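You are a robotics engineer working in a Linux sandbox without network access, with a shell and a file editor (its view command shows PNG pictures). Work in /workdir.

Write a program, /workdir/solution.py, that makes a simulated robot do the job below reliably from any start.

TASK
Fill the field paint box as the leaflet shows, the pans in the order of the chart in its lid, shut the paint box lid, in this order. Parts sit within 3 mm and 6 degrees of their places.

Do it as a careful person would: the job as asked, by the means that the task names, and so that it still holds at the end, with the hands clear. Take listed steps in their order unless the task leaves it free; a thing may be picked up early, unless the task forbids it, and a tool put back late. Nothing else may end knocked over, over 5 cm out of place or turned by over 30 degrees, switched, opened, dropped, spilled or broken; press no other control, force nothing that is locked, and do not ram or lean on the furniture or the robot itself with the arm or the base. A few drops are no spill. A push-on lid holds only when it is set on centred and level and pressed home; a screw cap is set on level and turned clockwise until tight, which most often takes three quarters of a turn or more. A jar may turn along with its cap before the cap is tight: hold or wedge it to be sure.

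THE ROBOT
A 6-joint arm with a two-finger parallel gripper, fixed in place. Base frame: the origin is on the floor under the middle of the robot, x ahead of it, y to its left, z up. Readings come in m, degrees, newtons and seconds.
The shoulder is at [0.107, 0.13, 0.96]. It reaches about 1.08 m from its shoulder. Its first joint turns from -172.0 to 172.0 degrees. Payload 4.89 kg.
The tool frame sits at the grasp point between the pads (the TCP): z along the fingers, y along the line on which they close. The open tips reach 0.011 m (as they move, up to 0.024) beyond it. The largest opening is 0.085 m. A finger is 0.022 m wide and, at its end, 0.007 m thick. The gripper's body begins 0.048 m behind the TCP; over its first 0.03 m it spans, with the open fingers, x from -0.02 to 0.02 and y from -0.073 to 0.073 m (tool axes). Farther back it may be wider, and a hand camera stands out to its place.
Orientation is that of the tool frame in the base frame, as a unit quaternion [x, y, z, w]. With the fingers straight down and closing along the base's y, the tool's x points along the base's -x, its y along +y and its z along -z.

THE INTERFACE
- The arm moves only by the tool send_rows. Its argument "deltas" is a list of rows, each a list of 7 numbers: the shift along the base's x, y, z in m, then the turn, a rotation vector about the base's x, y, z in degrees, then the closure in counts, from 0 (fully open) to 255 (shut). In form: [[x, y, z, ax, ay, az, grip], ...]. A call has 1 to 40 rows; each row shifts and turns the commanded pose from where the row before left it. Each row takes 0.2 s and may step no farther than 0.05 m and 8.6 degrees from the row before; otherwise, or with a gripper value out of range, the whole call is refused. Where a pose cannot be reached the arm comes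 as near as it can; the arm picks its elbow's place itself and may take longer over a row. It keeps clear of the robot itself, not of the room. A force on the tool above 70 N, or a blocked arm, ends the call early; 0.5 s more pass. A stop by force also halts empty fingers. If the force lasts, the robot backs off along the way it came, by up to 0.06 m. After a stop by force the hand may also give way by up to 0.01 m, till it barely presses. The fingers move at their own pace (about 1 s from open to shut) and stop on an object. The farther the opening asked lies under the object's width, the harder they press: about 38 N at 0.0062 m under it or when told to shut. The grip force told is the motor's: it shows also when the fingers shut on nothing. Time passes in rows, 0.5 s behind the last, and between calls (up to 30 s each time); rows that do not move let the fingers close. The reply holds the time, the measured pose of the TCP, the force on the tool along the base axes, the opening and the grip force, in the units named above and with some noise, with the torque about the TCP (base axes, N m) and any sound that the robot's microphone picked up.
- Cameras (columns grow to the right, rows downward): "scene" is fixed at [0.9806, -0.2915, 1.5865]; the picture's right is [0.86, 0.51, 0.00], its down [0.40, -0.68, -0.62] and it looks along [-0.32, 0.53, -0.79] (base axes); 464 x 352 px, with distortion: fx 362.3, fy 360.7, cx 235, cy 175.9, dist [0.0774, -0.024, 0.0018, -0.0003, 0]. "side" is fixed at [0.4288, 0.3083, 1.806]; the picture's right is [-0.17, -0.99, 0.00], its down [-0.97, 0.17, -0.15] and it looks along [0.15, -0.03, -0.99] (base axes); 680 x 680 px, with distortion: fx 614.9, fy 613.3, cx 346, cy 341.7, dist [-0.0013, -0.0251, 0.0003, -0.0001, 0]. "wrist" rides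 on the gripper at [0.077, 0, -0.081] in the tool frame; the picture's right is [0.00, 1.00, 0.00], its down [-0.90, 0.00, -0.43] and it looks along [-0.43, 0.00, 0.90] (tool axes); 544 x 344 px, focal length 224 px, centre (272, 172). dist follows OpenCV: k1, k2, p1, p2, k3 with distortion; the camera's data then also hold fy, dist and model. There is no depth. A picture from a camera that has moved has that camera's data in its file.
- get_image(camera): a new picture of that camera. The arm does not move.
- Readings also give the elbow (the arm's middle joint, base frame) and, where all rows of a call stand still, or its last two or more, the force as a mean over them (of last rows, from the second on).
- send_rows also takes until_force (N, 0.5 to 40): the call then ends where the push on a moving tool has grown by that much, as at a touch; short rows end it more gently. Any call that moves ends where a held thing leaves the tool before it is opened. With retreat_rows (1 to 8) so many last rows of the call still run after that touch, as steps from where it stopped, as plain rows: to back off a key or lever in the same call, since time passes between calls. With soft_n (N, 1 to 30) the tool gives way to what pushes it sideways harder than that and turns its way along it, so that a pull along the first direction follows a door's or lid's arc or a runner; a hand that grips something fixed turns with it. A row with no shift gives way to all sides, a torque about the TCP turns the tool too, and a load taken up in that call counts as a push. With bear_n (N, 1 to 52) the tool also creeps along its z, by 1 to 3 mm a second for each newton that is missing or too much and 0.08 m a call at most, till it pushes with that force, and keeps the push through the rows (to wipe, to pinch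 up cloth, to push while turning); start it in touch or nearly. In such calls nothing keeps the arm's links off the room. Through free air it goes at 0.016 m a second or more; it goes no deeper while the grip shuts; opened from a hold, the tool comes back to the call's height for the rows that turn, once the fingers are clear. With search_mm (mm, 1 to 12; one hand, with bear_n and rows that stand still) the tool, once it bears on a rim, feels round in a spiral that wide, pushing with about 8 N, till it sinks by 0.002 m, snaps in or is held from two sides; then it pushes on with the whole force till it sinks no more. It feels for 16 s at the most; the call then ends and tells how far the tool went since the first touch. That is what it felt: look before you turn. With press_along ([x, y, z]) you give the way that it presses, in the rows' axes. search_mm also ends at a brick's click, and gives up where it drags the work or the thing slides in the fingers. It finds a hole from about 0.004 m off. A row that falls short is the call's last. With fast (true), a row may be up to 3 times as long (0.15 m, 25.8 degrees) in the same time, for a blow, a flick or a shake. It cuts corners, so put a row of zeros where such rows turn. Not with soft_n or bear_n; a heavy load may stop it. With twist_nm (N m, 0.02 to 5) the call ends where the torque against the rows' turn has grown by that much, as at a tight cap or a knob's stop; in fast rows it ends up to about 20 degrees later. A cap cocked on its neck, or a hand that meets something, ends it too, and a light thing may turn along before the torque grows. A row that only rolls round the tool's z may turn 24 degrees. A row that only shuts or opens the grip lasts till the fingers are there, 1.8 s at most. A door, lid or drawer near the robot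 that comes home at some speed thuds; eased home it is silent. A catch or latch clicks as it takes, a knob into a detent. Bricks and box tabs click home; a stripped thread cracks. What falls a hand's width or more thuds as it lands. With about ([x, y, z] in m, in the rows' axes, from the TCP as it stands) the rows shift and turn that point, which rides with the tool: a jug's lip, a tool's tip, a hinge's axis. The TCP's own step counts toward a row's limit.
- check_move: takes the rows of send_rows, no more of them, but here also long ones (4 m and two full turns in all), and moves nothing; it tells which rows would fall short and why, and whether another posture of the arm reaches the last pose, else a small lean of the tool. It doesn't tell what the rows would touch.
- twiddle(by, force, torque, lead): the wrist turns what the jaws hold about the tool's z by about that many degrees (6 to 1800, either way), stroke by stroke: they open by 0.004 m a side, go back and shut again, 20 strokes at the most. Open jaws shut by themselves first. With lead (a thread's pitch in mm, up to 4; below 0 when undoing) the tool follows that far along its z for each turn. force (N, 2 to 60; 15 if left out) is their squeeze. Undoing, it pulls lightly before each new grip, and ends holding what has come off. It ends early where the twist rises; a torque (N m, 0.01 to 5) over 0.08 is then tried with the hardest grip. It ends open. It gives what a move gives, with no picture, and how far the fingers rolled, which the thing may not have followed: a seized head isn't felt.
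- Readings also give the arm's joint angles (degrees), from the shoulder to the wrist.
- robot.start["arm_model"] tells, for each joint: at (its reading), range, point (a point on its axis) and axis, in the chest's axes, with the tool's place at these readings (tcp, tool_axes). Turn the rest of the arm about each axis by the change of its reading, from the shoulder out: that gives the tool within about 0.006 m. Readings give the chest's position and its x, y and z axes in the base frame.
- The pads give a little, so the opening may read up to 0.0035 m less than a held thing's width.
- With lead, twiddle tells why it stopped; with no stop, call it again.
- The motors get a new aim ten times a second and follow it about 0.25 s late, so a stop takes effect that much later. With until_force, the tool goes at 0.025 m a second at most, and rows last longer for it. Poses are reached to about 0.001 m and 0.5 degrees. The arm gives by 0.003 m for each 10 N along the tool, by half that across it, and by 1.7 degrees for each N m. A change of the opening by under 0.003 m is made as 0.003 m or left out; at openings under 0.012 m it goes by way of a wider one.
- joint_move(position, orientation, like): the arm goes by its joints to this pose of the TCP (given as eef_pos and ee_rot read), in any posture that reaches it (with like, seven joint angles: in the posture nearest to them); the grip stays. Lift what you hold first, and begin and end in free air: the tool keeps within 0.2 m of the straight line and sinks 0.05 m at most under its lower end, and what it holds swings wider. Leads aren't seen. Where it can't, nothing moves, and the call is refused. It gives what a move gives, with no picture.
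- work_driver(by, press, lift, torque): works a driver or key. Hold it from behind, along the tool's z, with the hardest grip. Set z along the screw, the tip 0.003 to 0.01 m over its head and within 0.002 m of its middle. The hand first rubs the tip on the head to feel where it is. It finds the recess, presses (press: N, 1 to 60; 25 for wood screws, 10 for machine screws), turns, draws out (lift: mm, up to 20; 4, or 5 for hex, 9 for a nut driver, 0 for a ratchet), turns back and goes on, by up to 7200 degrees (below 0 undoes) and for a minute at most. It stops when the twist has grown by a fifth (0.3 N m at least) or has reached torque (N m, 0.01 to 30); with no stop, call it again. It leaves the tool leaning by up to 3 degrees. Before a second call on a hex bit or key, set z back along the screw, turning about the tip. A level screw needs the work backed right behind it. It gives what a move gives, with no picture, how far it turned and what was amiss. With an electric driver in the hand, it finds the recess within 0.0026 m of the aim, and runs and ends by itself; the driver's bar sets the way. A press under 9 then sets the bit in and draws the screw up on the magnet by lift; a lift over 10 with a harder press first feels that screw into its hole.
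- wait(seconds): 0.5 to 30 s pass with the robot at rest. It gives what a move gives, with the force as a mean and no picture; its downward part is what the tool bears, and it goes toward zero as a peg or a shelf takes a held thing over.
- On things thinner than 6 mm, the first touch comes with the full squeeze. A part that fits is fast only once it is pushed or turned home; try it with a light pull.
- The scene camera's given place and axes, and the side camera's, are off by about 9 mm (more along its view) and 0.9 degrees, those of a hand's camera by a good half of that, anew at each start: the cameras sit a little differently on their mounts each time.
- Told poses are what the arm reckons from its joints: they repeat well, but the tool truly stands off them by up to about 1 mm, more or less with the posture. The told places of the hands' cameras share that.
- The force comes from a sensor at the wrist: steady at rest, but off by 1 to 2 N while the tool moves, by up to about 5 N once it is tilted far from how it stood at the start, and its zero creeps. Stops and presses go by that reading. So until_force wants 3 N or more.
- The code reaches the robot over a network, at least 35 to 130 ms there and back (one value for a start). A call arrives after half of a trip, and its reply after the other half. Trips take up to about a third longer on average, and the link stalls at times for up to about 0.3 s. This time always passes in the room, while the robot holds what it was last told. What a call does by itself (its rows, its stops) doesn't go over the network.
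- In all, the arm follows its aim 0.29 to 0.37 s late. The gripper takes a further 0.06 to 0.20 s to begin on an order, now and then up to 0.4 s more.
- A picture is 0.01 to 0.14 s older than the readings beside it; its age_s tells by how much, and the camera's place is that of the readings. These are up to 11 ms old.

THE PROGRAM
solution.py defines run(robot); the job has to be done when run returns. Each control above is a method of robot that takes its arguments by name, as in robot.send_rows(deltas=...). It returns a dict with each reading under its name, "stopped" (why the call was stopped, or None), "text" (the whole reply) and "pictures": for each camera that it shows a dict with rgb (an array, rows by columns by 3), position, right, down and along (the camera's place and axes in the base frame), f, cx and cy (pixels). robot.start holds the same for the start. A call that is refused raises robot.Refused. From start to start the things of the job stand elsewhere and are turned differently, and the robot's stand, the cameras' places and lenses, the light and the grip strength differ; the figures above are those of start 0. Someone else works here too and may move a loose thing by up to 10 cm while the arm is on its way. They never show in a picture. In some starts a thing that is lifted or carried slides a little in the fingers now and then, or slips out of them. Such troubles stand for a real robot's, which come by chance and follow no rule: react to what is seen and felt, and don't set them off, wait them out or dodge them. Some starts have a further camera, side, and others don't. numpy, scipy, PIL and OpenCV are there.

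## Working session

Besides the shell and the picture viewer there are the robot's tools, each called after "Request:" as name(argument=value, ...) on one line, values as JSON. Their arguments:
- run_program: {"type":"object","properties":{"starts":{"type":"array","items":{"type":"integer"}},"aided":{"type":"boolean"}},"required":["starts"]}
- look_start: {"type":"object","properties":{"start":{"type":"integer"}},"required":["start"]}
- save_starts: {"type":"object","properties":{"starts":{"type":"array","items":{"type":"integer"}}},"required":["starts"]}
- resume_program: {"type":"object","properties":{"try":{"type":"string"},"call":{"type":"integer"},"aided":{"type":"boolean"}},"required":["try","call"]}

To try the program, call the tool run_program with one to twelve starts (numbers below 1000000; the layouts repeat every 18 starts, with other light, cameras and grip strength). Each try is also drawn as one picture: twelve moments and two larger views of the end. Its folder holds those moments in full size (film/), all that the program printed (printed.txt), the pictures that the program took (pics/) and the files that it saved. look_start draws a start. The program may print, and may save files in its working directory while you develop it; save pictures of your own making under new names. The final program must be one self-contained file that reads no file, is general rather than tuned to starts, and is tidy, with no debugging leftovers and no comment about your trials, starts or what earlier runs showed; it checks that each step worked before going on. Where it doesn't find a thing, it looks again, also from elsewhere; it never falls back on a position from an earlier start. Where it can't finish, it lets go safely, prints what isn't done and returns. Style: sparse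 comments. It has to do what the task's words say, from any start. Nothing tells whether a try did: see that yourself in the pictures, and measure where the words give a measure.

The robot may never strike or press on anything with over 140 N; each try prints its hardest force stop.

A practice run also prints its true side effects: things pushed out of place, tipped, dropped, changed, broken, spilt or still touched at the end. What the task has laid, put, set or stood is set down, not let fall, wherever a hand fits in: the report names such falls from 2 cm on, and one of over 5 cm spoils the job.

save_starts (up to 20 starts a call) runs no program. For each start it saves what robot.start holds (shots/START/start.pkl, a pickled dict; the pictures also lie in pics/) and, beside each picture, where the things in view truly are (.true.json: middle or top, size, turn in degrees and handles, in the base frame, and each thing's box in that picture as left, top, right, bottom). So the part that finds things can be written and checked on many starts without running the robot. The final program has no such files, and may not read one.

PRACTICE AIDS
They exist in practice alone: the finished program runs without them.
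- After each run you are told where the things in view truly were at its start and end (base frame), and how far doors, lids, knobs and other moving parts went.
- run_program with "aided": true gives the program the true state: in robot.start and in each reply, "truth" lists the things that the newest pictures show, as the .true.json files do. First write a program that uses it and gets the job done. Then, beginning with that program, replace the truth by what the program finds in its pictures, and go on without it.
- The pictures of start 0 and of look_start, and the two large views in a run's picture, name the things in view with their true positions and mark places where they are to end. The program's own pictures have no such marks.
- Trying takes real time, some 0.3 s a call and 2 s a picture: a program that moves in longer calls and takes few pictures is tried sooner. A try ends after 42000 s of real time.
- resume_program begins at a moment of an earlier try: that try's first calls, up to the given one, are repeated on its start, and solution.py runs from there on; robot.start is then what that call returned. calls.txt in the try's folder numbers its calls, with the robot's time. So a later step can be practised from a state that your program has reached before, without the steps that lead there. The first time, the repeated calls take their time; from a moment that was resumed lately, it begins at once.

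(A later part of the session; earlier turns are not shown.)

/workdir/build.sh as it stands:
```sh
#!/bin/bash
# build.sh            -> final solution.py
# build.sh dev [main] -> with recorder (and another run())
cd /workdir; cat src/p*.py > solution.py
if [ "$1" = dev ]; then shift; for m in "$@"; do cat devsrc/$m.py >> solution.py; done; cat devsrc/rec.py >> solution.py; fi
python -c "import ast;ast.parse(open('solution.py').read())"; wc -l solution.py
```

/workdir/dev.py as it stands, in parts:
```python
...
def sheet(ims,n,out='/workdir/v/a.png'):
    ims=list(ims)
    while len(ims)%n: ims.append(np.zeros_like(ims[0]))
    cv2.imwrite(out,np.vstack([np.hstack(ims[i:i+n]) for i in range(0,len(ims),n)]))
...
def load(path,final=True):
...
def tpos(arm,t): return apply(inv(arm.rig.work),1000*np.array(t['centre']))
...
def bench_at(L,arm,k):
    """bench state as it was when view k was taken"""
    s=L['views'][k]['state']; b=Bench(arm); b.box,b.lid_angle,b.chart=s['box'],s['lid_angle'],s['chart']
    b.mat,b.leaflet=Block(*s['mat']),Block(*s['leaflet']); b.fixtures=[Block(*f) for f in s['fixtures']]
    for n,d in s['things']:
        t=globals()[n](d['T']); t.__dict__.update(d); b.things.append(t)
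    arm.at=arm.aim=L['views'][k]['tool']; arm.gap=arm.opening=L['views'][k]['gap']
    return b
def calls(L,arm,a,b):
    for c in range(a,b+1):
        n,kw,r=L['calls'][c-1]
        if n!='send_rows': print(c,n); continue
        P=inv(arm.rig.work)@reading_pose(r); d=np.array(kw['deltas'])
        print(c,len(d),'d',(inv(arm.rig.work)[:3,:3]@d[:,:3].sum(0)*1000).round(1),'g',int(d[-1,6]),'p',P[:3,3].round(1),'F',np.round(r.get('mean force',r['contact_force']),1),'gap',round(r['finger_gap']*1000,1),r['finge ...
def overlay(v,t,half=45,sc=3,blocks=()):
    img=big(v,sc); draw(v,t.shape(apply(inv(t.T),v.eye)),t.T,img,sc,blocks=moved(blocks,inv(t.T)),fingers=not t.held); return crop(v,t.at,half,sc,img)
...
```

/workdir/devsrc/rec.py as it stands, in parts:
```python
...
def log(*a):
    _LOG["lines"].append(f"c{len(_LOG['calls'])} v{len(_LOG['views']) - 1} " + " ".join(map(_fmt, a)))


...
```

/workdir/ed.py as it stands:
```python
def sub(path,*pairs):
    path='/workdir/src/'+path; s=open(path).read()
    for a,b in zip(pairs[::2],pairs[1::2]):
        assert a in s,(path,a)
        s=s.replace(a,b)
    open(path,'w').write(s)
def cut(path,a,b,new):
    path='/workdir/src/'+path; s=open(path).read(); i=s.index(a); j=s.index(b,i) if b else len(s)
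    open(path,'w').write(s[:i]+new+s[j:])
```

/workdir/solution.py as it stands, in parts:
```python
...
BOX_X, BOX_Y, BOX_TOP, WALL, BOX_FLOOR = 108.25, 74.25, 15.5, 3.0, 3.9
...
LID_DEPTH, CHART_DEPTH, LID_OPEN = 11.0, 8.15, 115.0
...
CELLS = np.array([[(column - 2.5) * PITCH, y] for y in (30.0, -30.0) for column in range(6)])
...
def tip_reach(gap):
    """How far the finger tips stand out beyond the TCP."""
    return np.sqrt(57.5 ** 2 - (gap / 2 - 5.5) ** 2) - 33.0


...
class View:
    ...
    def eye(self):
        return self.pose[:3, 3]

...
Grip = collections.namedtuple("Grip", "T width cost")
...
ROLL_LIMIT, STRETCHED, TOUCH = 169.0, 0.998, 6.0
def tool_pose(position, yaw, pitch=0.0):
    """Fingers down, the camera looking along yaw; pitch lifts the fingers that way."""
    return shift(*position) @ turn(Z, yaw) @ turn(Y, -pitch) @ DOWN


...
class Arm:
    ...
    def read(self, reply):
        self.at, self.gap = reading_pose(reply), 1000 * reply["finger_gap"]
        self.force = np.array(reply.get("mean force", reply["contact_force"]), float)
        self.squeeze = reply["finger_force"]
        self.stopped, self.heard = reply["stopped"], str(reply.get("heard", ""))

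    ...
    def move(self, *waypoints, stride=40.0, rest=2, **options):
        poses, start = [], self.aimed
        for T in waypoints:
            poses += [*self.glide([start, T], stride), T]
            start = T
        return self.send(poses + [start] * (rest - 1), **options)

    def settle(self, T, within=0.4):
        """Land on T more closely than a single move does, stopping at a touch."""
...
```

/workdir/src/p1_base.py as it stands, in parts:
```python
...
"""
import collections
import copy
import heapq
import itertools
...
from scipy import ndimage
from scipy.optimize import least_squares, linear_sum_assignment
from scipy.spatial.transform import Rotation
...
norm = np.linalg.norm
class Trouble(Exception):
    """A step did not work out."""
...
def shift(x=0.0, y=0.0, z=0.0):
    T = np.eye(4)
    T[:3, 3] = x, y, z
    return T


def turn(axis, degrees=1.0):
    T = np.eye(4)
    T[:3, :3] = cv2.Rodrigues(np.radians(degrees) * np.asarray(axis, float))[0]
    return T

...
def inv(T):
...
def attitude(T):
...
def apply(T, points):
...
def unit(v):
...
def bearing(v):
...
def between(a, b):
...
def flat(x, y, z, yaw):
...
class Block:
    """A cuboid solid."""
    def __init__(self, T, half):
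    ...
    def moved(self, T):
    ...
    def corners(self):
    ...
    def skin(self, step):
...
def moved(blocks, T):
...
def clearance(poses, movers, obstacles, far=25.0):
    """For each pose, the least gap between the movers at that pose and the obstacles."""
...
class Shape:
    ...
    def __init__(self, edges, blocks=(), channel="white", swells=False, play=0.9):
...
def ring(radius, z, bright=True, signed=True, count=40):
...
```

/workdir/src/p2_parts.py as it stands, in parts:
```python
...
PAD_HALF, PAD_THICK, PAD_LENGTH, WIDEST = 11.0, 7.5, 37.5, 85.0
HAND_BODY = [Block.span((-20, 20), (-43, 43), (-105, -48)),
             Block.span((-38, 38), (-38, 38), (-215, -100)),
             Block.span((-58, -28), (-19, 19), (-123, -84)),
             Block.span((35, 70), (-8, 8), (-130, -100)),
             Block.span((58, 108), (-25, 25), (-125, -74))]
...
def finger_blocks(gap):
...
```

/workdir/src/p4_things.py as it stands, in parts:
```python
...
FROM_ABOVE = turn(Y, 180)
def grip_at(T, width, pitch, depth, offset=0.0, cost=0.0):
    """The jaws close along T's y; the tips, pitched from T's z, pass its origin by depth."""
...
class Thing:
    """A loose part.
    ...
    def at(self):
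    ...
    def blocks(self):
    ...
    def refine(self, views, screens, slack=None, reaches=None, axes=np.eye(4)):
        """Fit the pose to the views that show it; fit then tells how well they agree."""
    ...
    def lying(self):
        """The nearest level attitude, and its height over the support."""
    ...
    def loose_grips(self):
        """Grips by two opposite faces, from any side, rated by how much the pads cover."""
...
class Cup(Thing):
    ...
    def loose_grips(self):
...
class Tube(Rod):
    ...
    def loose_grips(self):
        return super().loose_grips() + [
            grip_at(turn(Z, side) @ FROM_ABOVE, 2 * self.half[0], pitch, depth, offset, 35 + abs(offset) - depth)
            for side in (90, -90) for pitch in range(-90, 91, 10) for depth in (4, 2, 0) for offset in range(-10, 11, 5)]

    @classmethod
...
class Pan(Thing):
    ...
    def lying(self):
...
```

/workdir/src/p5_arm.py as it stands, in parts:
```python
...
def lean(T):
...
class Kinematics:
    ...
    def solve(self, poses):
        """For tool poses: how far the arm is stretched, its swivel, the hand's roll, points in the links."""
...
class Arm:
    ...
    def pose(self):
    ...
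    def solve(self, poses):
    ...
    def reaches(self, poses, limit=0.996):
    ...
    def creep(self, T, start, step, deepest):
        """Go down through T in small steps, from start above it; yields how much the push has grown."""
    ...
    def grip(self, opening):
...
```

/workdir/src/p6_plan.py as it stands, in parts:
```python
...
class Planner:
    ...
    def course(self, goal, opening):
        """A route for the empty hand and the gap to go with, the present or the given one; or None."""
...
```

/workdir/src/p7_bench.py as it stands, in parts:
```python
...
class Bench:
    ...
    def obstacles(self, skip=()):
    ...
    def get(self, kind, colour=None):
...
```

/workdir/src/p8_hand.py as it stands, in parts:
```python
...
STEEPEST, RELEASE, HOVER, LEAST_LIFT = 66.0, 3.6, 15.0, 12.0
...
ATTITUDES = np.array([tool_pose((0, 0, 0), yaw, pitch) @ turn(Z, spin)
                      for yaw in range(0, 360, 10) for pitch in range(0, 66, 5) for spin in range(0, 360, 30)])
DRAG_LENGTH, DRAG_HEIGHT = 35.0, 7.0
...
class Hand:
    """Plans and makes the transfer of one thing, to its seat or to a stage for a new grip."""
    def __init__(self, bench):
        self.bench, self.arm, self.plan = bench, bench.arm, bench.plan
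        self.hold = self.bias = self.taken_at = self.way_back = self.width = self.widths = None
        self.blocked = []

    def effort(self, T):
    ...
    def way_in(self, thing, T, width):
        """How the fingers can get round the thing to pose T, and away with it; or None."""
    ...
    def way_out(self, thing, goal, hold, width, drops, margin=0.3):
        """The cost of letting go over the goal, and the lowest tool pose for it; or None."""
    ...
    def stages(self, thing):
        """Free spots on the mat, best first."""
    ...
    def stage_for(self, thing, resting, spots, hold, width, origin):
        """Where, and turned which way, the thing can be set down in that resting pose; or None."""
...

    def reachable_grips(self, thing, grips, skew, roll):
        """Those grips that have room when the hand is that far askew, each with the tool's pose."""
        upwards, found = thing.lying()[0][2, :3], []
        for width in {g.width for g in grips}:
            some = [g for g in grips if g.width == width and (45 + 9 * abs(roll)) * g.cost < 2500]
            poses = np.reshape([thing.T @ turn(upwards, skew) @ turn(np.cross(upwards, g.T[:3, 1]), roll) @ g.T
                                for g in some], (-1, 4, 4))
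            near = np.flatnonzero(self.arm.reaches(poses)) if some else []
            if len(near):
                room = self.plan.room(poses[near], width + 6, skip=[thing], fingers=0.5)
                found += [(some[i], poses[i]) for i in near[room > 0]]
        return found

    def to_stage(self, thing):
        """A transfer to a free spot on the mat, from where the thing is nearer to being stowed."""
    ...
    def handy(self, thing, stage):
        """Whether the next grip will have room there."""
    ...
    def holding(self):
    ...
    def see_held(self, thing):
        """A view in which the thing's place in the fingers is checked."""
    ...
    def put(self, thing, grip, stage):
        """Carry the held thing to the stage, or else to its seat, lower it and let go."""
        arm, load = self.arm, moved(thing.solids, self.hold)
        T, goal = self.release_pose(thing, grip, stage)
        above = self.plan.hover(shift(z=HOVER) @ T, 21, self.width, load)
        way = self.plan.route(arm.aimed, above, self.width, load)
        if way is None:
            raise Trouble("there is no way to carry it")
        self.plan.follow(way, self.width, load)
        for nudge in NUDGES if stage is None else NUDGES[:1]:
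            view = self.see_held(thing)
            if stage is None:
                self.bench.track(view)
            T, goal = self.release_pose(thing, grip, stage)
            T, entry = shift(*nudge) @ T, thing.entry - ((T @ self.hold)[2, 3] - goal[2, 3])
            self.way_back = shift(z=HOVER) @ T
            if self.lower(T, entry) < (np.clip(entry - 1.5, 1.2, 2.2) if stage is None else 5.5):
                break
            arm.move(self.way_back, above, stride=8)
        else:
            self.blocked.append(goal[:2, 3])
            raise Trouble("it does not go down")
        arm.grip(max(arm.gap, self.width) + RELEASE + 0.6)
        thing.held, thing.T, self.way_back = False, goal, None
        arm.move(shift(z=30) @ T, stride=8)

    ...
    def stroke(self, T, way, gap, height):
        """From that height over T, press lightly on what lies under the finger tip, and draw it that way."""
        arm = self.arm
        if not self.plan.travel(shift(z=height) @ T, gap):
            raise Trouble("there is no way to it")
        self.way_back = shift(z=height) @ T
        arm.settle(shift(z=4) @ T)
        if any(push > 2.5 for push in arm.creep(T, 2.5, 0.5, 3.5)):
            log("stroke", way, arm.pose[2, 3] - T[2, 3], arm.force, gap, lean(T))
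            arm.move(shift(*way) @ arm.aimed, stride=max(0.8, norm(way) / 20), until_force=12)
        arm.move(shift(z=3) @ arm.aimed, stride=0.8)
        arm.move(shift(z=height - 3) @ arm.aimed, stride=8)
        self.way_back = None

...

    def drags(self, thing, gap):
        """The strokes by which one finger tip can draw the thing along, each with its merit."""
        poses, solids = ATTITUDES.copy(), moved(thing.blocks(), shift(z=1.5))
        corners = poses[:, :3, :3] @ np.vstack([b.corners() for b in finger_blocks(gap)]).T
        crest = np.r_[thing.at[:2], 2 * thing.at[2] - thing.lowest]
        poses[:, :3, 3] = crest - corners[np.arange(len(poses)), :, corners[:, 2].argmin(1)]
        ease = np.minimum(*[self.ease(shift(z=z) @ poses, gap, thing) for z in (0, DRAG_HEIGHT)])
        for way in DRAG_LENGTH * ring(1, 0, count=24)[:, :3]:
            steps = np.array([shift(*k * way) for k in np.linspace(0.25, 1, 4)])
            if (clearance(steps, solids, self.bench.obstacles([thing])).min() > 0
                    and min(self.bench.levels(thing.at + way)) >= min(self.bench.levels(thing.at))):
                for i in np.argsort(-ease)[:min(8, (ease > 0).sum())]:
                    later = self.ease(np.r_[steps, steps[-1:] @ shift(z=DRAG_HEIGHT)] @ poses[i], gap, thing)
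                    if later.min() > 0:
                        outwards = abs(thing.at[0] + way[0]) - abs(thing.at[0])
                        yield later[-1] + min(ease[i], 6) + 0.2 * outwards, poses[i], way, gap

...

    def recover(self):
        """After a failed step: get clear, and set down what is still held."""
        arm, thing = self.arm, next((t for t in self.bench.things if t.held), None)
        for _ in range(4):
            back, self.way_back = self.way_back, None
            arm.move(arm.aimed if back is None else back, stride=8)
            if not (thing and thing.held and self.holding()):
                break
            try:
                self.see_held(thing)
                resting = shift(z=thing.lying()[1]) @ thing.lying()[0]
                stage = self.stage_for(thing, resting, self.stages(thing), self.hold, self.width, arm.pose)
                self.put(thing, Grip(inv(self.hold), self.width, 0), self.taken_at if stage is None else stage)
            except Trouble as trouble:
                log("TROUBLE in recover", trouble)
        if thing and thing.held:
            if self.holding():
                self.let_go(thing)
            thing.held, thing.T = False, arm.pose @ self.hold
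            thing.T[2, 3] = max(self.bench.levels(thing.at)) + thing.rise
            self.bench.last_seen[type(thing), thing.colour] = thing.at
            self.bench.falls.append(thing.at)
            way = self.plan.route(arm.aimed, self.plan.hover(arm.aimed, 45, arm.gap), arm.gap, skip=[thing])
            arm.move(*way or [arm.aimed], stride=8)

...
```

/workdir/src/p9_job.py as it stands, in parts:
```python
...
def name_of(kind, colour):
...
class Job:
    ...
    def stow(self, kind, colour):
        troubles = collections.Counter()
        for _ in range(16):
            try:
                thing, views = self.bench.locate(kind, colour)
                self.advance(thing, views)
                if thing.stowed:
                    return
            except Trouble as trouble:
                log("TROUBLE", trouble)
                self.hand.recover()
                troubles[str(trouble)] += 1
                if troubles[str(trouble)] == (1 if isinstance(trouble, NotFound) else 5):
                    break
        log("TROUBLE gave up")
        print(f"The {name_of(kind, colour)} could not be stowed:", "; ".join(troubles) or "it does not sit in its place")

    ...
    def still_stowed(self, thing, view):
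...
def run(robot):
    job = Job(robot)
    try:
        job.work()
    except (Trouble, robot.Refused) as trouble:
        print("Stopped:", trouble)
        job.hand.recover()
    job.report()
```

```bash
cd /workdir && cat > /tmp/d1.py <<'EOF'
from dev import *
L,arm,V=load('021_start21')
calls(L,arm,466,486)
b=bench_at(L,arm,125)
t=b.get(Tube); print(t.T, t.lowest)
for c in L['calls'][460:470]:
    for u in c[2].get('truth') or []:
        if 'tube' in u['name']: print(u, tpos(arm,u))
print(b.mat.T[:3,3],b.mat.half,b.leaflet.T)
sheet([overlay(V[k],t,60,4) for k in (123,124)],2)
EOF
timeout 200 python - < /tmp/d1.py | cut -c1-200
```

```text
466 22 d [26.9  0.3  7.9] g 0 p [258.7 204.3  43.6] F [-1.5 -0.2 -1.1] gap 85.1 0.1  
467 get_image
468 13 d [-42.5  25.   -4.1] g 0 p [216.  229.1  39.1] F [-1.7 -0.2 -1. ] gap 85.1 0.0  
469 3 d [ 0.  0. -3.] g 0 p [216.1 229.   36.2] F [-1.8 -0.  -1. ] gap 85.1 0.0  
470 5 d [ 0.1  0.1 -1.5] g 0 p [216.  229.1  35.4] F [-2.  -0.2 -0.7] gap 85.1 0.1  
471 5 d [ 0.   0.  -0.5] g 0 p [216.2 228.9  34. ] F [-1.7 -0.3 -1. ] gap 85.1 0.0  
472 5 d [ 0.1  0.1 -0.5] g 0 p [216.1 229.   34. ] F [-1.7 -0.3 -1. ] gap 85.1 0.0  
473 5 d [-0.1  0.1 -0.5] g 0 p [217.  229.6  33.2] F [-1.8 -0.4 -1.3] gap 85.1 0.1  
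474 5 d [-0.1 -0.1 -0.5] g 0 p [216.7 229.4  33. ] F [-2.  -0.4 -1.4] gap 85.1 0.1  
475 5 d [-0.1  0.1 -0.5] g 0 p [216.8 229.5  32.2] F [-1.8 -0.2 -1.4] gap 85.1 0.0  
476 5 d [-0.1 -0.1 -0.5] g 0 p [216.8 229.5  32.2] F [-1.7 -0.2 -1.5] gap 85.1 0.1  
477 5 d [ 0.   0.  -0.5] g 0 p [216.8 229.4  31.2] F [-1.6 -0.3 -1.1] gap 85.1 0.1  
478 5 d [-0.1 -0.  -0.5] g 0 p [216.8 229.4  31.3] F [-1.3 -0.5 -1.2] gap 85.1 0.1  
479 5 d [ 0.   0.  -0.6] g 0 p [216.6 229.4  30.1] F [-1.5 -0.2 -1. ] gap 85.1 0.0  
480 5 d [-0.1 -0.  -0.4] g 0 p [216.6 229.4  30.1] F [-1.5 -0.2 -1. ] gap 85.1 0.0  
481 5 d [ 0.   0.  -0.6] g 0 p [216.  230.4  29.2] F [-1.6 -0.2 -0.8] gap 85.1 0.0  
482 5 d [ 0.  -0.1 -0.5] g 0 p [215.8 230.1  28.8] F [-1.9 -0.2 -1.1] gap 85.1 0.0  
483 6 d [0. 0. 3.] g 0 p [216.  229.6  31.7] F [-1.9 -0.3 -1.3] gap 85.1 0.1  
484 3 d [0. 0. 4.] g 0 p [216.  229.7  35.9] F [-1.5  0.  -1.5] gap 85.1 0.1  
485 32 d [ 72.7 -27.   -0.3] g 0 p [288.8 202.2  35.6] F [-1.6 -0.3 -0.9] gap 85.1 0.0  
486 get_image
[[  0.98  -0.15  -0.11 288.05]
 [  0.18   0.74   0.65 229.43]
 [ -0.02  -0.66   0.75  -3.08]
 [  0.     0.     0.     1.  ]] -11.605895519995567
{'name': 'gouache tube', 'centre': [0.991, 0.266, 0.747], 'size': [0.071, 0.017, 0.014], 'yaw': -35.0, 'tilt': 45, 'foot_top_z': [0.736, 0.758]} [257.44 211.95  -4.39]
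{'name': 'gouache tube', 'centre': [0.991, 0.266, 0.747], 'size': [0.071, 0.017, 0.014], 'yaw': -35.0, 'tilt': 45, 'foot_top_z': [0.736, 0.758]} [257.44 211.95  -4.39]
{'name': 'gouache tube', 'centre': [0.991, 0.266, 0.747], 'size': [0.071, 0.017, 0.014], 'yaw': -35.0, 'tilt': 45, 'foot_top_z': [0.736, 0.758]} [257.44 211.95  -4.39]
{'name': 'gouache tube', 'centre': [0.991, 0.266, 0.747], 'size': [0.071, 0.017, 0.014], 'yaw': -35.0, 'tilt': 45, 'foot_top_z': [0.736, 0.758]} [257.44 211.95  -4.39]
{'name': 'gouache tube', 'centre': [0.991, 0.266, 0.747], 'size': [0.071, 0.017, 0.014], 'yaw': -35.0, 'tilt': 45, 'foot_top_z': [0.736, 0.758]} [257.44 211.95  -4.39]
{'name': 'gouache tube', 'centre': [0.991, 0.266, 0.747], 'size': [0.071, 0.017, 0.014], 'yaw': -35.0, 'tilt': 45, 'foot_top_z': [0.736, 0.758]} [257.44 211.95  -4.39]
{'name': 'gouache tube', 'centre': [0.991, 0.266, 0.747], 'size': [0.071, 0.017, 0.014], 'yaw': -35.0, 'tilt': 45, 'foot_top_z': [0.736, 0.758]} [257.44 211.95  -4.39]
{'name': 'gouache tube', 'centre': [0.991, 0.266, 0.747], 'size': [0.071, 0.017, 0.014], 'yaw': -35.0, 'tilt': 45, 'foot_top_z': [0.736, 0.758]} [257.44 211.95  -4.39]
{'name': 'gouache tube', 'centre': [0.991, 0.266, 0.747], 'size': [0.071, 0.017, 0.014], 'yaw': -35.0, 'tilt': 45, 'foot_top_z': [0.736, 0.758]} [257.44 211.95  -4.39]
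{'name': 'gouache tube', 'centre': [0.991, 0.266, 0.747], 'size': [0.071, 0.017, 0.014], 'yaw': -35.0, 'tilt': 45, 'foot_top_z': [0.736, 0.758]} [257.44 211.95  -4.39]
[ 0.  30.  -5.5] [341.25 172.5    5.5 ] [[  1.    -0.04  -0.02 134.19]
 [  0.04   0.86   0.51 434.11]
 [  0.    -0.52   0.86 111.56]
 [  0.     0.     0.     1.  ]]
```

```bash
cd /workdir && cat > /tmp/d2.py <<'EOF'
from dev import *
L,arm,V=load('021_start21')
for k in (125,133,173):
    b=bench_at(L,arm,k); h=Hand(b)
    t=b.get(Tube)
    if k!=173: t.T=shift(257.6,211.8,-3.1)@attitude(t.T)
    else: t.T=shift(257.7,211.4,-3.6)@attitude(t.T)
    print(k,between(t.T[:3,2],Z),t.at)
    loose=[g for g in t.loose_grips() if lean(t.T@g.T)<STEEPEST]
    P=np.array([t.T@g.T for g in loose]); r=arm.reaches(P); print(len(loose),r.sum())
    rg=h.reachable_grips(t,loose,0,0); print('reachable',len(rg))
    for g,T in rg[:12]:
        p=h.way_in(t,T,g.width)
        print('  ',g.width,round(g.cost,1),round(lean(T)),arm.solve(T)[0].round(4),p and (p.rise,p.opening,round(p.cost)))
    t0=time.time(); tr=h.to_stage(t); print(tr and (lean(tr.pick.T),tr.grip.width),time.time()-t0)
    # best rooms among those in reach
    for w in {g.width for g in loose}:
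        idx=[i for i,g in enumerate(loose) if g.width==w and r[i]]
        if idx:
            room=b.plan.room(P[idx],w+6,skip=[t],fingers=0.5); j=np.argsort(-room)[:5]
            print(w,len(idx),[(round(room[i],1),round(lean(P[idx[i]])),round(loose[idx[i]].cost)) for i in j])
EOF
timeout 300 python - < /tmp/d2.py | cut -c1-200
```

```text
125 41.21415344147926 [257.6 211.8  -3.1]
1568 452
reachable 0
None 0.3505513668060303
12.6 156 [(np.float64(-5.8), 17, 20), (np.float64(-5.8), 17, 22), (np.float64(-5.8), 17, 20), (np.float64(-5.8), 17, 22), (np.float64(-6.1), 25, 28)]
14.0 176 [(np.float64(-6.0), 23, 25), (np.float64(-6.0), 23, 25), (np.float64(-7.8), 23, 23), (np.float64(-7.8), 23, 23), (np.float64(-8.6), 17, 17)]
71.0 120 [(np.float64(-1.2), 19, 45), (np.float64(-1.2), 19, 41), (np.float64(-1.2), 19, 43), (np.float64(-1.2), 19, 45), (np.float64(-1.2), 19, 41)]
133 40.32473706134357 [257.6 211.8  -3.1]
1576 460
reachable 0
None 0.32144880294799805
12.6 160 [(np.float64(-6.0), 18, 20), (np.float64(-6.0), 18, 20), (np.float64(-6.0), 18, 22), (np.float64(-6.0), 18, 22), (np.float64(-6.2), 25, 30)]
14.0 180 [(np.float64(-6.1), 23, 25), (np.float64(-6.1), 23, 25), (np.float64(-7.9), 23, 23), (np.float64(-7.9), 23, 23), (np.float64(-8.6), 12, 9)]
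71.0 120 [(np.float64(-1.1), 20, 43), (np.float64(-1.1), 20, 41), (np.float64(-1.1), 20, 43), (np.float64(-1.1), 20, 45), (np.float64(-1.1), 20, 45)]
173 34.15113987099794 [257.7 211.4  -3.6]
1646 542
reachable 6
   71.0 41 16 [1.] (np.float64(41.66467799594112), np.float64(81.0), 5)
   71.0 43 16 [0.99] (np.float64(41.664677995941126), np.float64(81.0), 5)
   71.0 45 16 [0.99] (np.float64(41.66467799594113), np.float64(87.0), 0)
   71.0 41 16 [1.] (np.float64(41.66467799594113), np.float64(81.0), 5)
   71.0 43 16 [0.99] (np.float64(41.66467799594113), np.float64(81.0), 5)
   71.0 45 16 [0.99] (np.float64(41.66467799594115), np.float64(87.0), 0)
(np.float64(15.85060024250725), np.float64(71.0)) 0.7142844200134277
12.6 184 [(np.float64(-6.8), 17, 22), (np.float64(-6.8), 17, 22), (np.float64(-7.0), 24, 30), (np.float64(-7.0), 24, 28), (np.float64(-7.0), 24, 30)]
14.0 208 [(np.float64(-8.2), 17, 17), (np.float64(-8.2), 17, 17), (np.float64(-8.4), 24, 25), (np.float64(-8.4), 24, 25), (np.float64(-9.7), 17, 15)]
71.0 150 [(np.float64(0.4), 16, 41), (np.float64(0.4), 16, 45), (np.float64(0.4), 16, 43), (np.float64(0.4), 16, 41), (np.float64(0.4), 16, 43)]
```

```bash
cd /workdir && cat > /tmp/d3.py <<'EOF'
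from dev import *
L,arm,V=load('021_start21')
for k in (125,141):
    b=bench_at(L,arm,k); h=Hand(b)
    t=b.get(Tube); t.T=shift(257.6,211.8,-3.1)@attitude(t.T)
    opts=list(itertools.product((90,-90),range(-90,91,5),(4,2,0,-1,-2),np.arange(-12.5,12.6,2.5)))
    G=[grip_at(turn(Z,s)@FROM_ABOVE,71,p,d,o) for s,p,d,o in opts]
    P=np.array([t.T@g.T for g in G]); ok=np.flatnonzero(arm.reaches(P)&(np.array([lean(p) for p in P])<66))
    room=b.plan.room(P[ok],77,skip=[t],fingers=0.5)
    print(k,between(t.T[:3,2],Z))
    for d in (4,2,0,-1,-2):
        j=[i for i in np.argsort(-room) if opts[ok[i]][2]==d][:8:2]
        print(d,[(float(round(room[i],1)),round(lean(P[ok[i]])),opts[ok[i]][1],float(opts[ok[i]][3]),float(arm.solve(P[ok[i]])[0][0].round(3))) for i in j])
    i=ok[[i for i in np.argsort(-room) if opts[ok[i]][2]==0][0]]
    obs=b.obstacles([t])
    for n,f in enumerate(finger_blocks(77)+HAND_BODY):
        c=[clearance(P[i][None],[f],[o])[0] for o in obs]; print(n,int(np.argmin(c)),round(min(c),1),end=' | ')
    print(); print(apply(P[i],finger_blocks(77)[0].corners()).round(1)[1::2],apply(P[i],finger_blocks(77)[4].corners()).round(1)[1::2])
EOF
timeout 300 python - < /tmp/d3.py | cut -c1-250
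```

```text
125 41.21415344147926
4 [(1.2, 19, -60, -12.5, 0.991), (1.0, 24, 65, 12.5, 0.974), (0.8, 29, 70, 12.5, 0.957), (0.6, 34, -75, -12.5, 0.943)]
2 [(1.2, 19, 60, 12.5, 0.991), (1.0, 24, 65, 12.5, 0.973), (0.8, 29, -70, -12.5, 0.956), (0.6, 34, 75, 12.5, 0.942)]
0 [(1.2, 19, -60, -12.5, 0.99), (1.0, 24, 65, 12.5, 0.972), (0.8, 29, 70, 12.5, 0.955), (0.6, 34, 75, 12.5, 0.941)]
-1 [(1.2, 19, 60, 12.5, 0.99), (1.0, 24, -65, -12.5, 0.972), (0.8, 29, -70, -12.5, 0.955), (0.6, 34, 75, 12.5, 0.94)]
-2 [(1.5, 19, 60, 12.5, 0.99), (1.5, 24, 65, 12.5, 0.972), (1.4, 29, 70, 12.5, 0.955), (1.3, 34, 75, 12.5, 0.94)]
0 0 9.5 | 1 0 16.0 | 2 0 25.0 | 3 0 25.0 | 4 1 1.7 | 5 1 6.9 | 6 0 25.0 | 7 0 25.0 | 8 0 25.0 | 9 0 25.0 | 10 0 25.0 | 11 0 25.0 | 12 0 25.0 | 
[[299.1 241.4   5.6]
 [291.7 240.    5.7]
 [302.7 220.8  -1.5]
 [295.4 219.5  -1.4]] [[216.  226.2   7. ]
 [208.6 224.8   7.1]
 [219.6 205.7  -0.1]
 [212.3 204.3   0. ]]
141 44.484119031095084
4 [(1.3, 21, -65, -12.5, 0.985), (1.1, 26, 70, 12.5, 0.968), (0.9, 31, -75, -12.5, 0.952), (0.6, 36, -80, -12.5, 0.938)]
2 [(1.3, 21, -65, -12.5, 0.985), (1.1, 26, 70, 12.5, 0.967), (0.9, 31, 75, 12.5, 0.951), (0.6, 36, 80, 12.5, 0.937)]
0 [(1.3, 21, -65, -12.5, 0.984), (1.1, 26, -70, -12.5, 0.966), (0.9, 31, -75, -12.5, 0.95), (0.6, 36, -80, -12.5, 0.936)]
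-1 [(1.3, 21, 65, 12.5, 0.984), (1.1, 26, 70, 12.5, 0.966), (0.9, 31, 75, 12.5, 0.95), (0.6, 36, 80, 12.5, 0.935)]
-2 [(1.6, 21, -65, -12.5, 0.984), (1.5, 26, 70, 12.5, 0.966), (1.5, 31, 75, 12.5, 0.949), (1.3, 36, 80, 12.5, 0.935)]
0 0 9.4 | 1 0 16.0 | 2 0 25.0 | 3 0 25.0 | 4 1 1.8 | 5 1 7.0 | 6 0 25.0 | 7 0 25.0 | 8 0 25.0 | 9 0 25.0 | 10 0 25.0 | 11 0 25.0 | 12 0 25.0 | 
[[299.3 241.    6.1]
 [291.9 239.6   6.3]
 [302.8 220.7  -1.6]
 [295.4 219.3  -1.4]] [[216.1 226.    7.7]
 [208.7 224.7   7.8]
 [219.6 205.7  -0. ]
 [212.2 204.4   0.1]]
```

```bash
cd /workdir && cat > /tmp/e2.py <<'EOF'
import sys; sys.path.insert(0,'/workdir')
from ed import *
sub('p8_hand.py','''        self.blocked = []
''','''        self.blocked, self.drawn = [], []
''',
'''    def reachable_grips(self, thing, grips, skew, roll):
        """Those grips that have room when the hand is that far askew, each with the tool's pose."""
        upwards, found = thing.lying()[0][2, :3], []
''','''    def reachable_grips(self, thing, grips, skew=0, roll=0, way=0 * X):
        """Those grips that have room, with the hand so far askew and the thing shifted that way; each with its pose."""
        upwards, found, T = thing.lying()[0][2, :3], [], shift(*way) @ thing.T
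''',
'''            poses = np.reshape([thing.T @ turn(upwards, skew) @ turn(np.cross(upwards, g.T[:3, 1]), roll) @ g.T
                                for g in some], (-1, 4, 4))
''','''            poses = np.reshape([T @ turn(upwards, skew) @ turn(np.cross(upwards, g.T[:3, 1]), roll) @ g.T
                                for g in some], (-1, 4, 4))
''',
'''arm.creep(T, 2.5, 0.5, 3.5)''','''arm.creep(T, 2.5, 0.5, 5.5)''')
cut('p8_hand.py','''    def drags(self, thing, gap):''','''    def recover(self):''','''    def drag_ways(self, thing):
        """The free ways to draw the thing that have not been tried yet, each with its merit."""
        levels, solids = self.bench.levels, moved(thing.blocks(), shift(z=1.5))
        loose = [g for g in thing.loose_grips() if lean(thing.T @ g.T) < STEEPEST]
        tried = [way for start, way in self.drawn if norm(start - thing.at) < 8]
        for way in DRAG_LENGTH * ring(1, 0, count=24)[:, :3]:
            steps = np.array([shift(*k * way) for k in np.linspace(0.25, 1, 4)])
            if (clearance(steps, solids, self.bench.obstacles([thing])).min() > 0
                    and min(levels(thing.at + way)) >= min(levels(thing.at))
                    and all(between(way, other) > 20 for other in tried)):
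                outwards = abs(thing.at[0] + way[0]) - abs(thing.at[0])
                yield 0.2 * outwards + 4 * np.log1p(len(self.reachable_grips(thing, loose, way=way))), way, steps

    def drags(self, thing):
        """The strokes by which one finger tip can draw the thing along, each with its merit."""
        ways = list(self.drag_ways(thing))
        for gap in (WIDEST, WIDEST / 2):
            poses = ATTITUDES.copy()
            corners = poses[:, :3, :3] @ np.vstack([b.corners() for b in finger_blocks(gap)]).T
            tips = corners[np.arange(len(poses)), :, corners[:, 2].argmin(1)]
            poses[:, :3, 3] = thing.at + thing.lying()[1] * Z - tips
            ease = np.minimum(*[self.ease(shift(z=z) @ poses, gap, thing) for z in (0, DRAG_HEIGHT)])
            for (merit, way, steps), i in itertools.product(ways, np.argsort(-ease)[:min(8, (ease > 0).sum())]):
                later = self.ease(np.r_[steps, steps[-1:] @ shift(z=DRAG_HEIGHT)] @ poses[i], gap, thing)
                if later.min() > 0:
                    yield merit + min(later[-1], 12) + min(ease[i], 6), poses[i], way, gap

    def drag(self, thing):
        """Draw a thing that cannot be gripped to where the hand has more room."""
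        for _, T, way, gap in sorted(self.drags(thing), key=lambda d: -d[0])[:12:2]:
            if self.plan.course(shift(z=DRAG_HEIGHT) @ T, gap):
                self.drawn.append((thing.at, way))
                self.stroke(T, way, gap, DRAG_HEIGHT)
                thing.T = shift(*way) @ thing.T
                return
        raise Trouble("it cannot be gripped")

''')
EOF
python /tmp/e2.py && cat > /tmp/d4.py <<'EOF'
from dev import *
L,arm,V=load('021_start21')
for k in (125,141):
    b=bench_at(L,arm,k); h=Hand(b)
    t=b.get(Tube); t.T=shift(257.6,211.8,-3.1)@attitude(t.T)
    t0=time.time(); print([(round(m),w[:2].round().tolist()) for m,w,_ in h.drag_ways(t)],time.time()-t0)
    D=sorted(h.drags(t),key=lambda d:-d[0]); print(len(D),time.time()-t0)
    for m,T,w,g in D[:12:2]: print(round(m,1),T[:3,3],round(lean(T)),w,g,bool(h.plan.course(shift(z=7)@T,g)))
    t.T=flat(*(t.at+D[0][2])[:2],-5,10); tr=h.to_stage(t); print(tr and (lean(tr.pick.T),tr.grip.width,tr.grip.cost))
EOF
timeout 300 python - < /tmp/d4.py | cut -c1-350; ls t_*.py; sed -n 1,60p t_mc*.py | head -70
```

```text
[(20, [30.0, 17.0]), (18, [25.0, 25.0]), (17, [18.0, 30.0]), (16, [9.0, 34.0]), (14, [0.0, 35.0]), (12, [-9.0, 34.0]), (11, [-17.0, 30.0]), (11, [-25.0, 25.0]), (10, [-30.0, 18.0])] 1.3466908931732178
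42 3.9983224868774414
31.7 [212.86 235.07  17.01] 20 [30.31 17.5   0.  ] 85.0 True
28.6 [281.82 214.95  32.03] 20 [-24.75  24.75   0.  ] 42.5 True
28.4 [210.52 217.73  25.06] 20 [-30.31  17.5    0.  ] 85.0 True
28.4 [212.27 225.82  25.06] 20 [-30.31  17.5    0.  ] 85.0 True
28.4 [207.6  219.57  16.39] 15 [-30.31  17.5    0.  ] 85.0 True
28.4 [281.82 214.95  32.03] 20 [-30.31  17.5    0.  ] 42.5 True
(np.float64(25.885715672935763), 12.6, 30.1)
[(20, [30.0, 17.0]), (19, [25.0, 25.0]), (17, [18.0, 30.0]), (15, [9.0, 34.0]), (14, [0.0, 35.0]), (14, [-9.0, 34.0]), (12, [-17.0, 30.0]), (11, [-25.0, 25.0]), (11, [-30.0, 18.0])] 1.3235831260681152
42 3.904514789581299
31.5 [212.86 235.07  17.01] 20 [30.31 17.5   0.  ] 85.0 True
28.8 [210.52 217.73  25.06] 20 [-30.31  17.5    0.  ] 85.0 True
28.8 [212.27 225.82  25.06] 20 [-30.31  17.5    0.  ] 85.0 True
28.8 [207.6  219.57  16.39] 15 [-30.31  17.5    0.  ] 85.0 True
28.8 [281.82 214.95  32.03] 20 [-30.31  17.5    0.  ] 42.5 True
28.8 [280.9  219.1   32.03] 20 [-30.31  17.5    0.  ] 42.5 True
(np.float64(25.885715672935763), 12.6, 30.1)
t_b2.py
t_block.py
t_col.py
t_find.py
t_fit.py
t_ground.py
t_hard.py
t_map.py
t_mc.py
t_mc2.py
t_mc3.py
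t_mc4.py
t_moves.py
t_plan.py
t_rod.py
t_round.py
t_slide.py
from dev import *
S=pickle.load(open('/workdir/scenes.pkl','rb'))
def scene(n):
    L=S[n]; arm=Arm(FakeRobot(L['start'])); arm.rig.work,arm.rig.mount,arm.rig.light=L['work'],L['mount'],L['light']
    b=bench_at(L,arm,0); b.things=[t for t in b.things if type(t) is Holder]
    arm.at=arm.aim=arm.rig.work@tool_pose((-200,-20,160),90); arm.gap=arm.opening=45
    return arm,b
def make(seed,region):
    r=np.random.default_rng(seed); n=int(r.choice(list(S))); arm,b=scene(n)
    kind,xs,ys=region
    while True:
        x,y=r.uniform(*xs),r.uniform(*ys); t=kind(flat(x,y,0,r.uniform(0,360))); t.colour=3 if kind is Pan else None
        if kind is Pan and r.random()<0.15: t.T=t.T@turn([X,Y][r.integers(2)],r.choice([90,-90]))
        z=0 if y<b.mat.T[1,3]+b.mat.half[1] and abs(x)<340 else -11
        t.T[2,3]=z+t.lying()[1]; t.level=True; t.fit=1
        if kind is Tube: t.T[2,3]+=1
        if clearance(np.eye(4)[None],moved(t.blocks(),shift(z=0.5)),b.obstacles())[0]>0: break
    b.things.append(t); return n,arm,b,Hand(b),t
REG={'behind':(Pan,(-130,150),(155,240)),'under':(Pan,(-130,130),(95,155)),'right':(Pan,(150,430),(130,240)),'tube':(Tube,(120,380),(100,230)),'sponge':(Sponge,(220,420),(60,230)),'cup':(Cup,(-400,-130),(-130,200)),'left':(Pan,(-480,-330),(-140,200))}
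if __name__=='__main__':
    reg=sys.argv[1]; bad=0; out=[]; seeds=range(int(sys.argv[2]),int(sys.argv[3]))
    for seed in seeds:
        n,arm,b,h,t=make(seed,REG[reg]); t0=time.time()
        r=h.to_seat(t) or h.to_stage(t)
        if not r: bad+=1; print(f' FAIL {reg} seed {seed} layout {n} at {t.at.round()} yaw {bearing(t.T[:3,0]):.0f} tilt {between(t.T[:3,2],Z):.0f} {time.time()-t0:.0f}s',flush=True)
        out.append(time.time()-t0)
    print(reg,'failed',bad,'of',len(seeds),'mean time',np.mean(out).round(1),'max',np.max(out).round(),flush=True)
from t_mc import *
import dev
for a in sys.argv[1:]:
    reg,seed=a.split(':'); n,arm,b,h,t=make(int(seed),REG[reg]); t0=time.time()
    r=h.to_seat(t) or h.to_stage(t)
    print(a,n,t.at.round(),f'{time.time()-t0:.0f}s',r and f'lean {lean(r.pick.T):.0f} w {r.grip.width:.0f} rise {r.pick.rise:.0f}',flush=True)
    if not r:
        # any tool attitude that touches the pan at all?
        P=np.array([tool_pose(t.at,y,p)@turn(Z,s)@shift(z=-tip_reach(36)) for y in range(0,360,10) for p in range(0,76,5) for s in (0,180,90,-90,20,-20,160,-160)])
        P=P[arm.reaches(P)]; ob=b.obstacles([t]); links=arm.solve(P)[3]
        f=clearance(P,finger_blocks(36),[o for o in ob if o.corners()[:,2].max()>1]); bo=clearance(P,HAND_BODY,ob); li=np.min([o.distance(links).min(1)-72 for o in ob if o.half.max()>60],0)
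        m=np.min([f,bo-2.5,li],0); i=np.argsort(-m)[:3]; print('   free',(m>0).sum(),[(round(f[k]),round(bo[k]),round(li[k]),round(lean(P[k])),P[k][:3,2].round(2)) for k in i])
from t_mc import *
A=np.array([turn(Z,y)@turn(Y,-p)@DOWN@turn(Z,s) for y in range(0,360,10) for p in range(0,71,5) for s in range(0,360,30)])
for a in sys.argv[1:]:
    reg,seed=a.split(':'); n,arm,b,h,t=make(int(seed),REG[reg]); t0=time.time(); ob=b.obstacles([t]); s=f'{a} {n} {t.at.round()}'
    top=max(c[2] for c in t.blocks()[0].corners())
    for gap in (0,45,85):
        C=np.vstack([f.corners() for f in finger_blocks(gap)]); W=A[:,:3,:3]@C.T; low=W[np.arange(len(A)),:,W[:,2].argmin(1)]
        best=[]
        for d in ((0,0),(-7,0),(7,0),(0,7),(-5,5)):
            P=A.copy(); P[:,:3,3]=np.array([t.at[0]+d[0],t.at[1]+d[1],top])-low; P=P[arm.reaches(P)]
            m=b.plan.room(P,gap,skip=[t]); best.append(((m>0).sum(),round(m.max(),1)))
        s+=f' | gap {gap}: {max(best)[0]} {max(x[1] for x in best)}'
    print(s,flush=True)
from t_mc import *
def stroke(self,T,way,gap,h): 
    print(f'   drag {way[:2].round()} gap {gap} lean {lean(T):.0f}',end=''); self.arm.at=self.arm.aim=self.arm.rig.work@shift(*way+h*Z)@T; self.arm.gap=self.arm.opening=gap
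    w=self.plan.route(self.arm.aimed,tool_pose((-200,-20,160),90),gap); print(' out',w is not None,end='')
    self.arm.at=self.arm.aim=self.arm.rig.work@tool_pose((-200,-20,160),90); self.arm.gap=self.arm.opening=45
Hand.stroke=stroke
for a in sys.argv[1:]:
    reg,seed=a.split(':'); n,arm,b,h,t=make(int(seed),REG[reg]); t0=time.time(); print(a,n,t.at.round(),end='')
```

```bash
cd /workdir && cat t_mc4.py | tail -12; (timeout 250 python t_mc.py tube 0 40 > /tmp/mc_t.txt &  timeout 250 python t_mc.py behind 0 40 > /tmp/mc_b.txt; wait); cat /tmp/mc_t.txt /tmp/mc_b.txt
```

```text
def stroke(self,T,way,gap,h): 
    print(f'   drag {way[:2].round()} gap {gap} lean {lean(T):.0f}',end=''); self.arm.at=self.arm.aim=self.arm.rig.work@shift(*way+h*Z)@T; self.arm.gap=self.arm.opening=gap
    w=self.plan.route(self.arm.aimed,tool_pose((-200,-20,160),90),gap); print(' out',w is not None,end='')
    self.arm.at=self.arm.aim=self.arm.rig.work@tool_pose((-200,-20,160),90); self.arm.gap=self.arm.opening=45
Hand.stroke=stroke
for a in sys.argv[1:]:
    reg,seed=a.split(':'); n,arm,b,h,t=make(int(seed),REG[reg]); t0=time.time(); print(a,n,t.at.round(),end='')
    for k in range(4):
        try: h.drag(t)
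        except Trouble as e: print('  ',e,end=''); break
        if h.to_seat(t) or h.to_stage(t): print('  GRIP',end=''); break
    print(f' {time.time()-t0:.0f}s',flush=True)
 FAIL tube seed 25 layout 8 at [120. 128.   7.] yaw 132 tilt 0 0s
 FAIL tube seed 38 layout 1 at [185. 194.   7.] yaw -132 tilt 0 0s
tube failed 2 of 40 mean time 1.1 max 5.0
 FAIL behind seed 16 layout 8 at [ -9. 163.   6.] yaw 125 tilt 0 5s
behind failed 1 of 40 mean time 2.8 max 11.0
```

```bash
cd /workdir && timeout 500 python t_mc4.py tube:25 tube:38 behind:16; ./build.sh dev
```

```text
tube:25 8 [120. 128.   7.]   drag [34. -9.] gap 85.0 lean 45 out True  GRIP 11s
tube:38 1 [185. 194.   7.]   drag [-18. -30.] gap 85.0 lean 60 out True  GRIP 7s
behind:16 8 [ -9. 163.   6.]   drag [-30.  18.] gap 85.0 lean 0 out True  GRIP 22s
2376 solution.py
```

```bash
cd /workdir && cat > /tmp/e3.py <<'EOF'
import sys; sys.path.insert(0,'/workdir')
from ed import *
cut('p8_hand.py','''            try:
                self.see_held(thing)
                resting''','''        if thing and thing.held:
            if self.holding():''','''            with contextlib.suppress(Trouble):
                self.see_held(thing)
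                resting = shift(z=thing.lying()[1]) @ thing.lying()[0]
                stage = self.stage_for(thing, resting, self.stages(thing), self.hold, self.width, arm.pose)
                self.put(thing, Grip(inv(self.hold), self.width, 0), self.taken_at if stage is None else stage)
''')
sub('p1_base.py','import collections\n','import collections\nimport contextlib\n')
sub('p9_job.py','''                log("TROUBLE", trouble)
''','','''    except (Trouble, robot.Refused) as trouble:''','''    except Exception as trouble:''')
EOF
python /tmp/e3.py
cat >> devsrc/rec.py <<'EOF'


def _trouble_init(self, *a):
    Exception.__init__(self, *a)
    log("TROUBLE", *a)


Trouble.__init__ = _trouble_init
_work = Job.work


def _work_traced(self):
    try:
        _work(self)
    except Exception:
        log(_tb.format_exc()[-900:])
        raise


Job.work = _work_traced
EOF
cat > build.sh <<'EOF'
#!/bin/bash
# build.sh            -> final solution.py (log lines stripped)
# build.sh dev [main] -> with recorder (and another run())
cd /workdir
if [ "$1" = dev ]; then shift; cat src/p*.py > solution.py; for m in "$@"; do cat devsrc/$m.py >> solution.py; done; cat devsrc/rec.py >> solution.py
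else cat src/p*.py | grep -vE '^\s*log\(' > solution.py; fi
python -c "import ast;ast.parse(open('solution.py').read())"; wc -l solution.py
EOF
./build.sh; grep -n "log(" solution.py | grep -v "np.log"; awk 'length>120 {print FILENAME": "FNR": "$0}' solution.py | cut -c1-175; python -m pyflakes solution.py 2>&1 | head; python - <<'EOF'
import re,ast
s=open('/workdir/solution.py').read(); t=ast.parse(s)
names=set()
for n in ast.walk(t):
    if isinstance(n,(ast.FunctionDef,ast.ClassDef)): names.add(n.name)
    if isinstance(n,ast.Name) and isinstance(n.ctx,ast.Store): names.add(n.id)
    if isinstance(n,ast.Attribute) and isinstance(n.ctx,ast.Store): names.add(n.attr)
    if isinstance(n,ast.arg): names.add(n.arg)
    if isinstance(n,ast.alias): names.add(n.asname or n.name)
print([n for n in names if len(re.findall(r'\b'+n+r'\b',s))<2])
for f in ast.walk(t):
    if isinstance(f,ast.FunctionDef):
        st={n.id for n in ast.walk(f) if isinstance(n,ast.Name) and isinstance(n.ctx,ast.Store)}|{a.arg for a in f.args.args}
        ld={n.id for n in ast.walk(f) if isinstance(n,ast.Name) and isinstance(n.ctx,ast.Load)}
        u=st-ld-{'_','self','cls'}
        if u: print(f.name,f.lineno,u)
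EOF
```

```text
2274 solution.py
solution.py: 895:     hull = (Block(np.eye(4), half - 2).corners()[:, None] + 2 * unit(Block(np.eye(4), (1, 1, 1)).skin(1))).reshape(-1, 3)
solution.py: 1020:             for side in (90, -90) for pitch in range(-90, 91, 10) for depth in (4, 2, 0) for offset in range(-10, 11, 5)]
solution.py: 1803:         stages = (S for spot in spots for S in sorted((flat(*spot, 0, a) @ resting for a in range(0, 360, 30)), key=cost))
solution.py: 1804:         return next((S for S in stages if self.way_out(thing, S, hold, width, Thing.drops) and self.handy(thing, S)), None)
solution.py: 1867:         if not (arm.settle(shift(*min(HOVER, pick.rise) * pick.up) @ T, 0.7) and arm.move(T, stride=3, until_force=TOUCH)):
solution.py: 1898:         other.refine([view], moved(finger_blocks(self.arm.gap), tool), slack, (6, 3, 2, 2), flat(0, 0, 0, bearing(tool[:3, 1])))
solution.py: 2087: STEPS = [(Holder, None), *[(Pan, k) for k in range(len(CELLS))], (Cup, None), (Sponge, None), (Brush, None), (Tube, None)]
solution.py: 2171:         print(f"The {name_of(kind, colour)} could not be stowed:", "; ".join(troubles) or "it does not sit in its place")
solution.py: 2204:         tops = [self.bench.box @ tool_pose((0, 12 - BOX_Y, BOX_TOP + LID_DEPTH + tip_reach(0)), yaw) for yaw in (0, 180)]
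solution.py: 2239:                 thing.stowed = any(self.still_stowed(thing, v) for v in sorted(views, key=lambda v: norm(v.eye - thing.at)))
python3.13: No module named pyflakes
['linear_sum_assignment', 'run']
gauge 779 {'seat'}
check 791 {'views', 'screens'}
shape 838 {'eye'}
guesses 842 {'levels', 'view'}
shape 865 {'eye'}
guesses 869 {'levels'}
rest_on 924 {'levels', 'views', 'screens'}
gauge 966 {'screens'}
check 1011 {'screens'}
```

```bash
cd /workdir && cat > /tmp/e4.py <<'EOF'
import sys; sys.path.insert(0,'/workdir')
from ed import *
sub('p1_base.py','least_squares, linear_sum_assignment','least_squares')
sub('p4_things.py',
'''    hull = (Block(np.eye(4), half - 2).corners()[:, None] + 2 * unit(Block(np.eye(4), (1, 1, 1)).skin(1))).reshape(-1, 3)
''','''    rounding = 2 * unit(Block(np.eye(4), (1, 1, 1)).skin(1))
    hull = (Block(np.eye(4), half - 2).corners()[:, None] + rounding).reshape(-1, 3)
''',
'''        return super().loose_grips() + [
            grip_at(turn(Z, side) @ FROM_ABOVE, 2 * self.half[0], pitch, depth, offset, 35 + abs(offset) - depth)
            for side in (90, -90) for pitch in range(-90, 91, 10) for depth in (4, 2, 0) for offset in range(-10, 11, 5)]
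''','''        lengthwise = itertools.product((90, -90), range(-90, 91, 10), (4, 2, 0), range(-10, 11, 5))
        return super().loose_grips() + [
            grip_at(turn(Z, side) @ FROM_ABOVE, 2 * self.half[0], pitch, depth, offset, 35 + abs(offset) - depth)
            for side, pitch, depth, offset in lengthwise]
''')
sub('p8_hand.py',
'''        stages = (S for spot in spots for S in sorted((flat(*spot, 0, a) @ resting for a in range(0, 360, 30)), key=cost))
        return next((S for S in stages if self.way_out(thing, S, hold, width, Thing.drops) and self.handy(thing, S)), None)
''','''        for spot in spots:
            for stage in sorted((flat(*spot, 0, yaw) @ resting for yaw in range(0, 360, 30)), key=cost):
                if self.way_out(thing, stage, hold, width, Thing.drops) and self.handy(thing, stage):
                    return stage
        return None
''',
'''        if not (arm.settle(shift(*min(HOVER, pick.rise) * pick.up) @ T, 0.7) and arm.move(T, stride=3, until_force=TOUCH)):
''','''        near = shift(*min(HOVER, pick.rise) * pick.up) @ T
        if not (arm.settle(near, 0.7) and arm.move(T, stride=3, until_force=TOUCH)):
''',
'''        other.refine([view], moved(finger_blocks(self.arm.gap), tool), slack, (6, 3, 2, 2), flat(0, 0, 0, bearing(tool[:3, 1])))
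''','''        fingers = moved(finger_blocks(self.arm.gap), tool)
        other.refine([view], fingers, slack, (6, 3, 2, 2), turn(Z, bearing(tool[:3, 1])))
''')
sub('p9_job.py',
'''STEPS = [(Holder, None), *[(Pan, k) for k in range(len(CELLS))], (Cup, None), (Sponge, None), (Brush, None), (Tube, None)]
''','''STEPS = [(Holder, None), *[(Pan, k) for k in range(len(CELLS))], *[(kind, None) for kind in (Cup, Sponge, Brush, Tube)]]
''',
'''        print(f"The {name_of(kind, colour)} could not be stowed:", "; ".join(troubles) or "it does not sit in its place")
''','''        print(f"The {name_of(kind, colour)} is not stowed:", "; ".join(troubles) or "it does not sit in its place")
''',
'''        tops = [self.bench.box @ tool_pose((0, 12 - BOX_Y, BOX_TOP + LID_DEPTH + tip_reach(0)), yaw) for yaw in (0, 180)]
''','''        front = (0, 12 - BOX_Y, BOX_TOP + LID_DEPTH + tip_reach(0))
        tops = [self.bench.box @ tool_pose(front, yaw) for yaw in (0, 180)]
''',
'''                thing.stowed = any(self.still_stowed(thing, v) for v in sorted(views, key=lambda v: norm(v.eye - thing.at)))
''','''                thing.stowed = any(self.still_stowed(thing, view) for view in views)
''')
EOF
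python /tmp/e4.py; ./build.sh;  awk 'length>120 {print FILENAME": "FNR": "$0}' solution.py | cut -c1-175; grep -n "#" solution.py | grep -v -- "-----"; ./build.sh dev
```

```text
2282 solution.py
1053:            # In the hand's shadow, the rim round the paint is too faint.
1245:                # The robot rounds each row, so the remainder is carried over to the next.
1254:        # The robot's own aim is not told; landings in free air scatter round it.
1489:        # Until they have been seen, the mat and the leaflet are taken to be larger and nearer.
2402 solution.py
```

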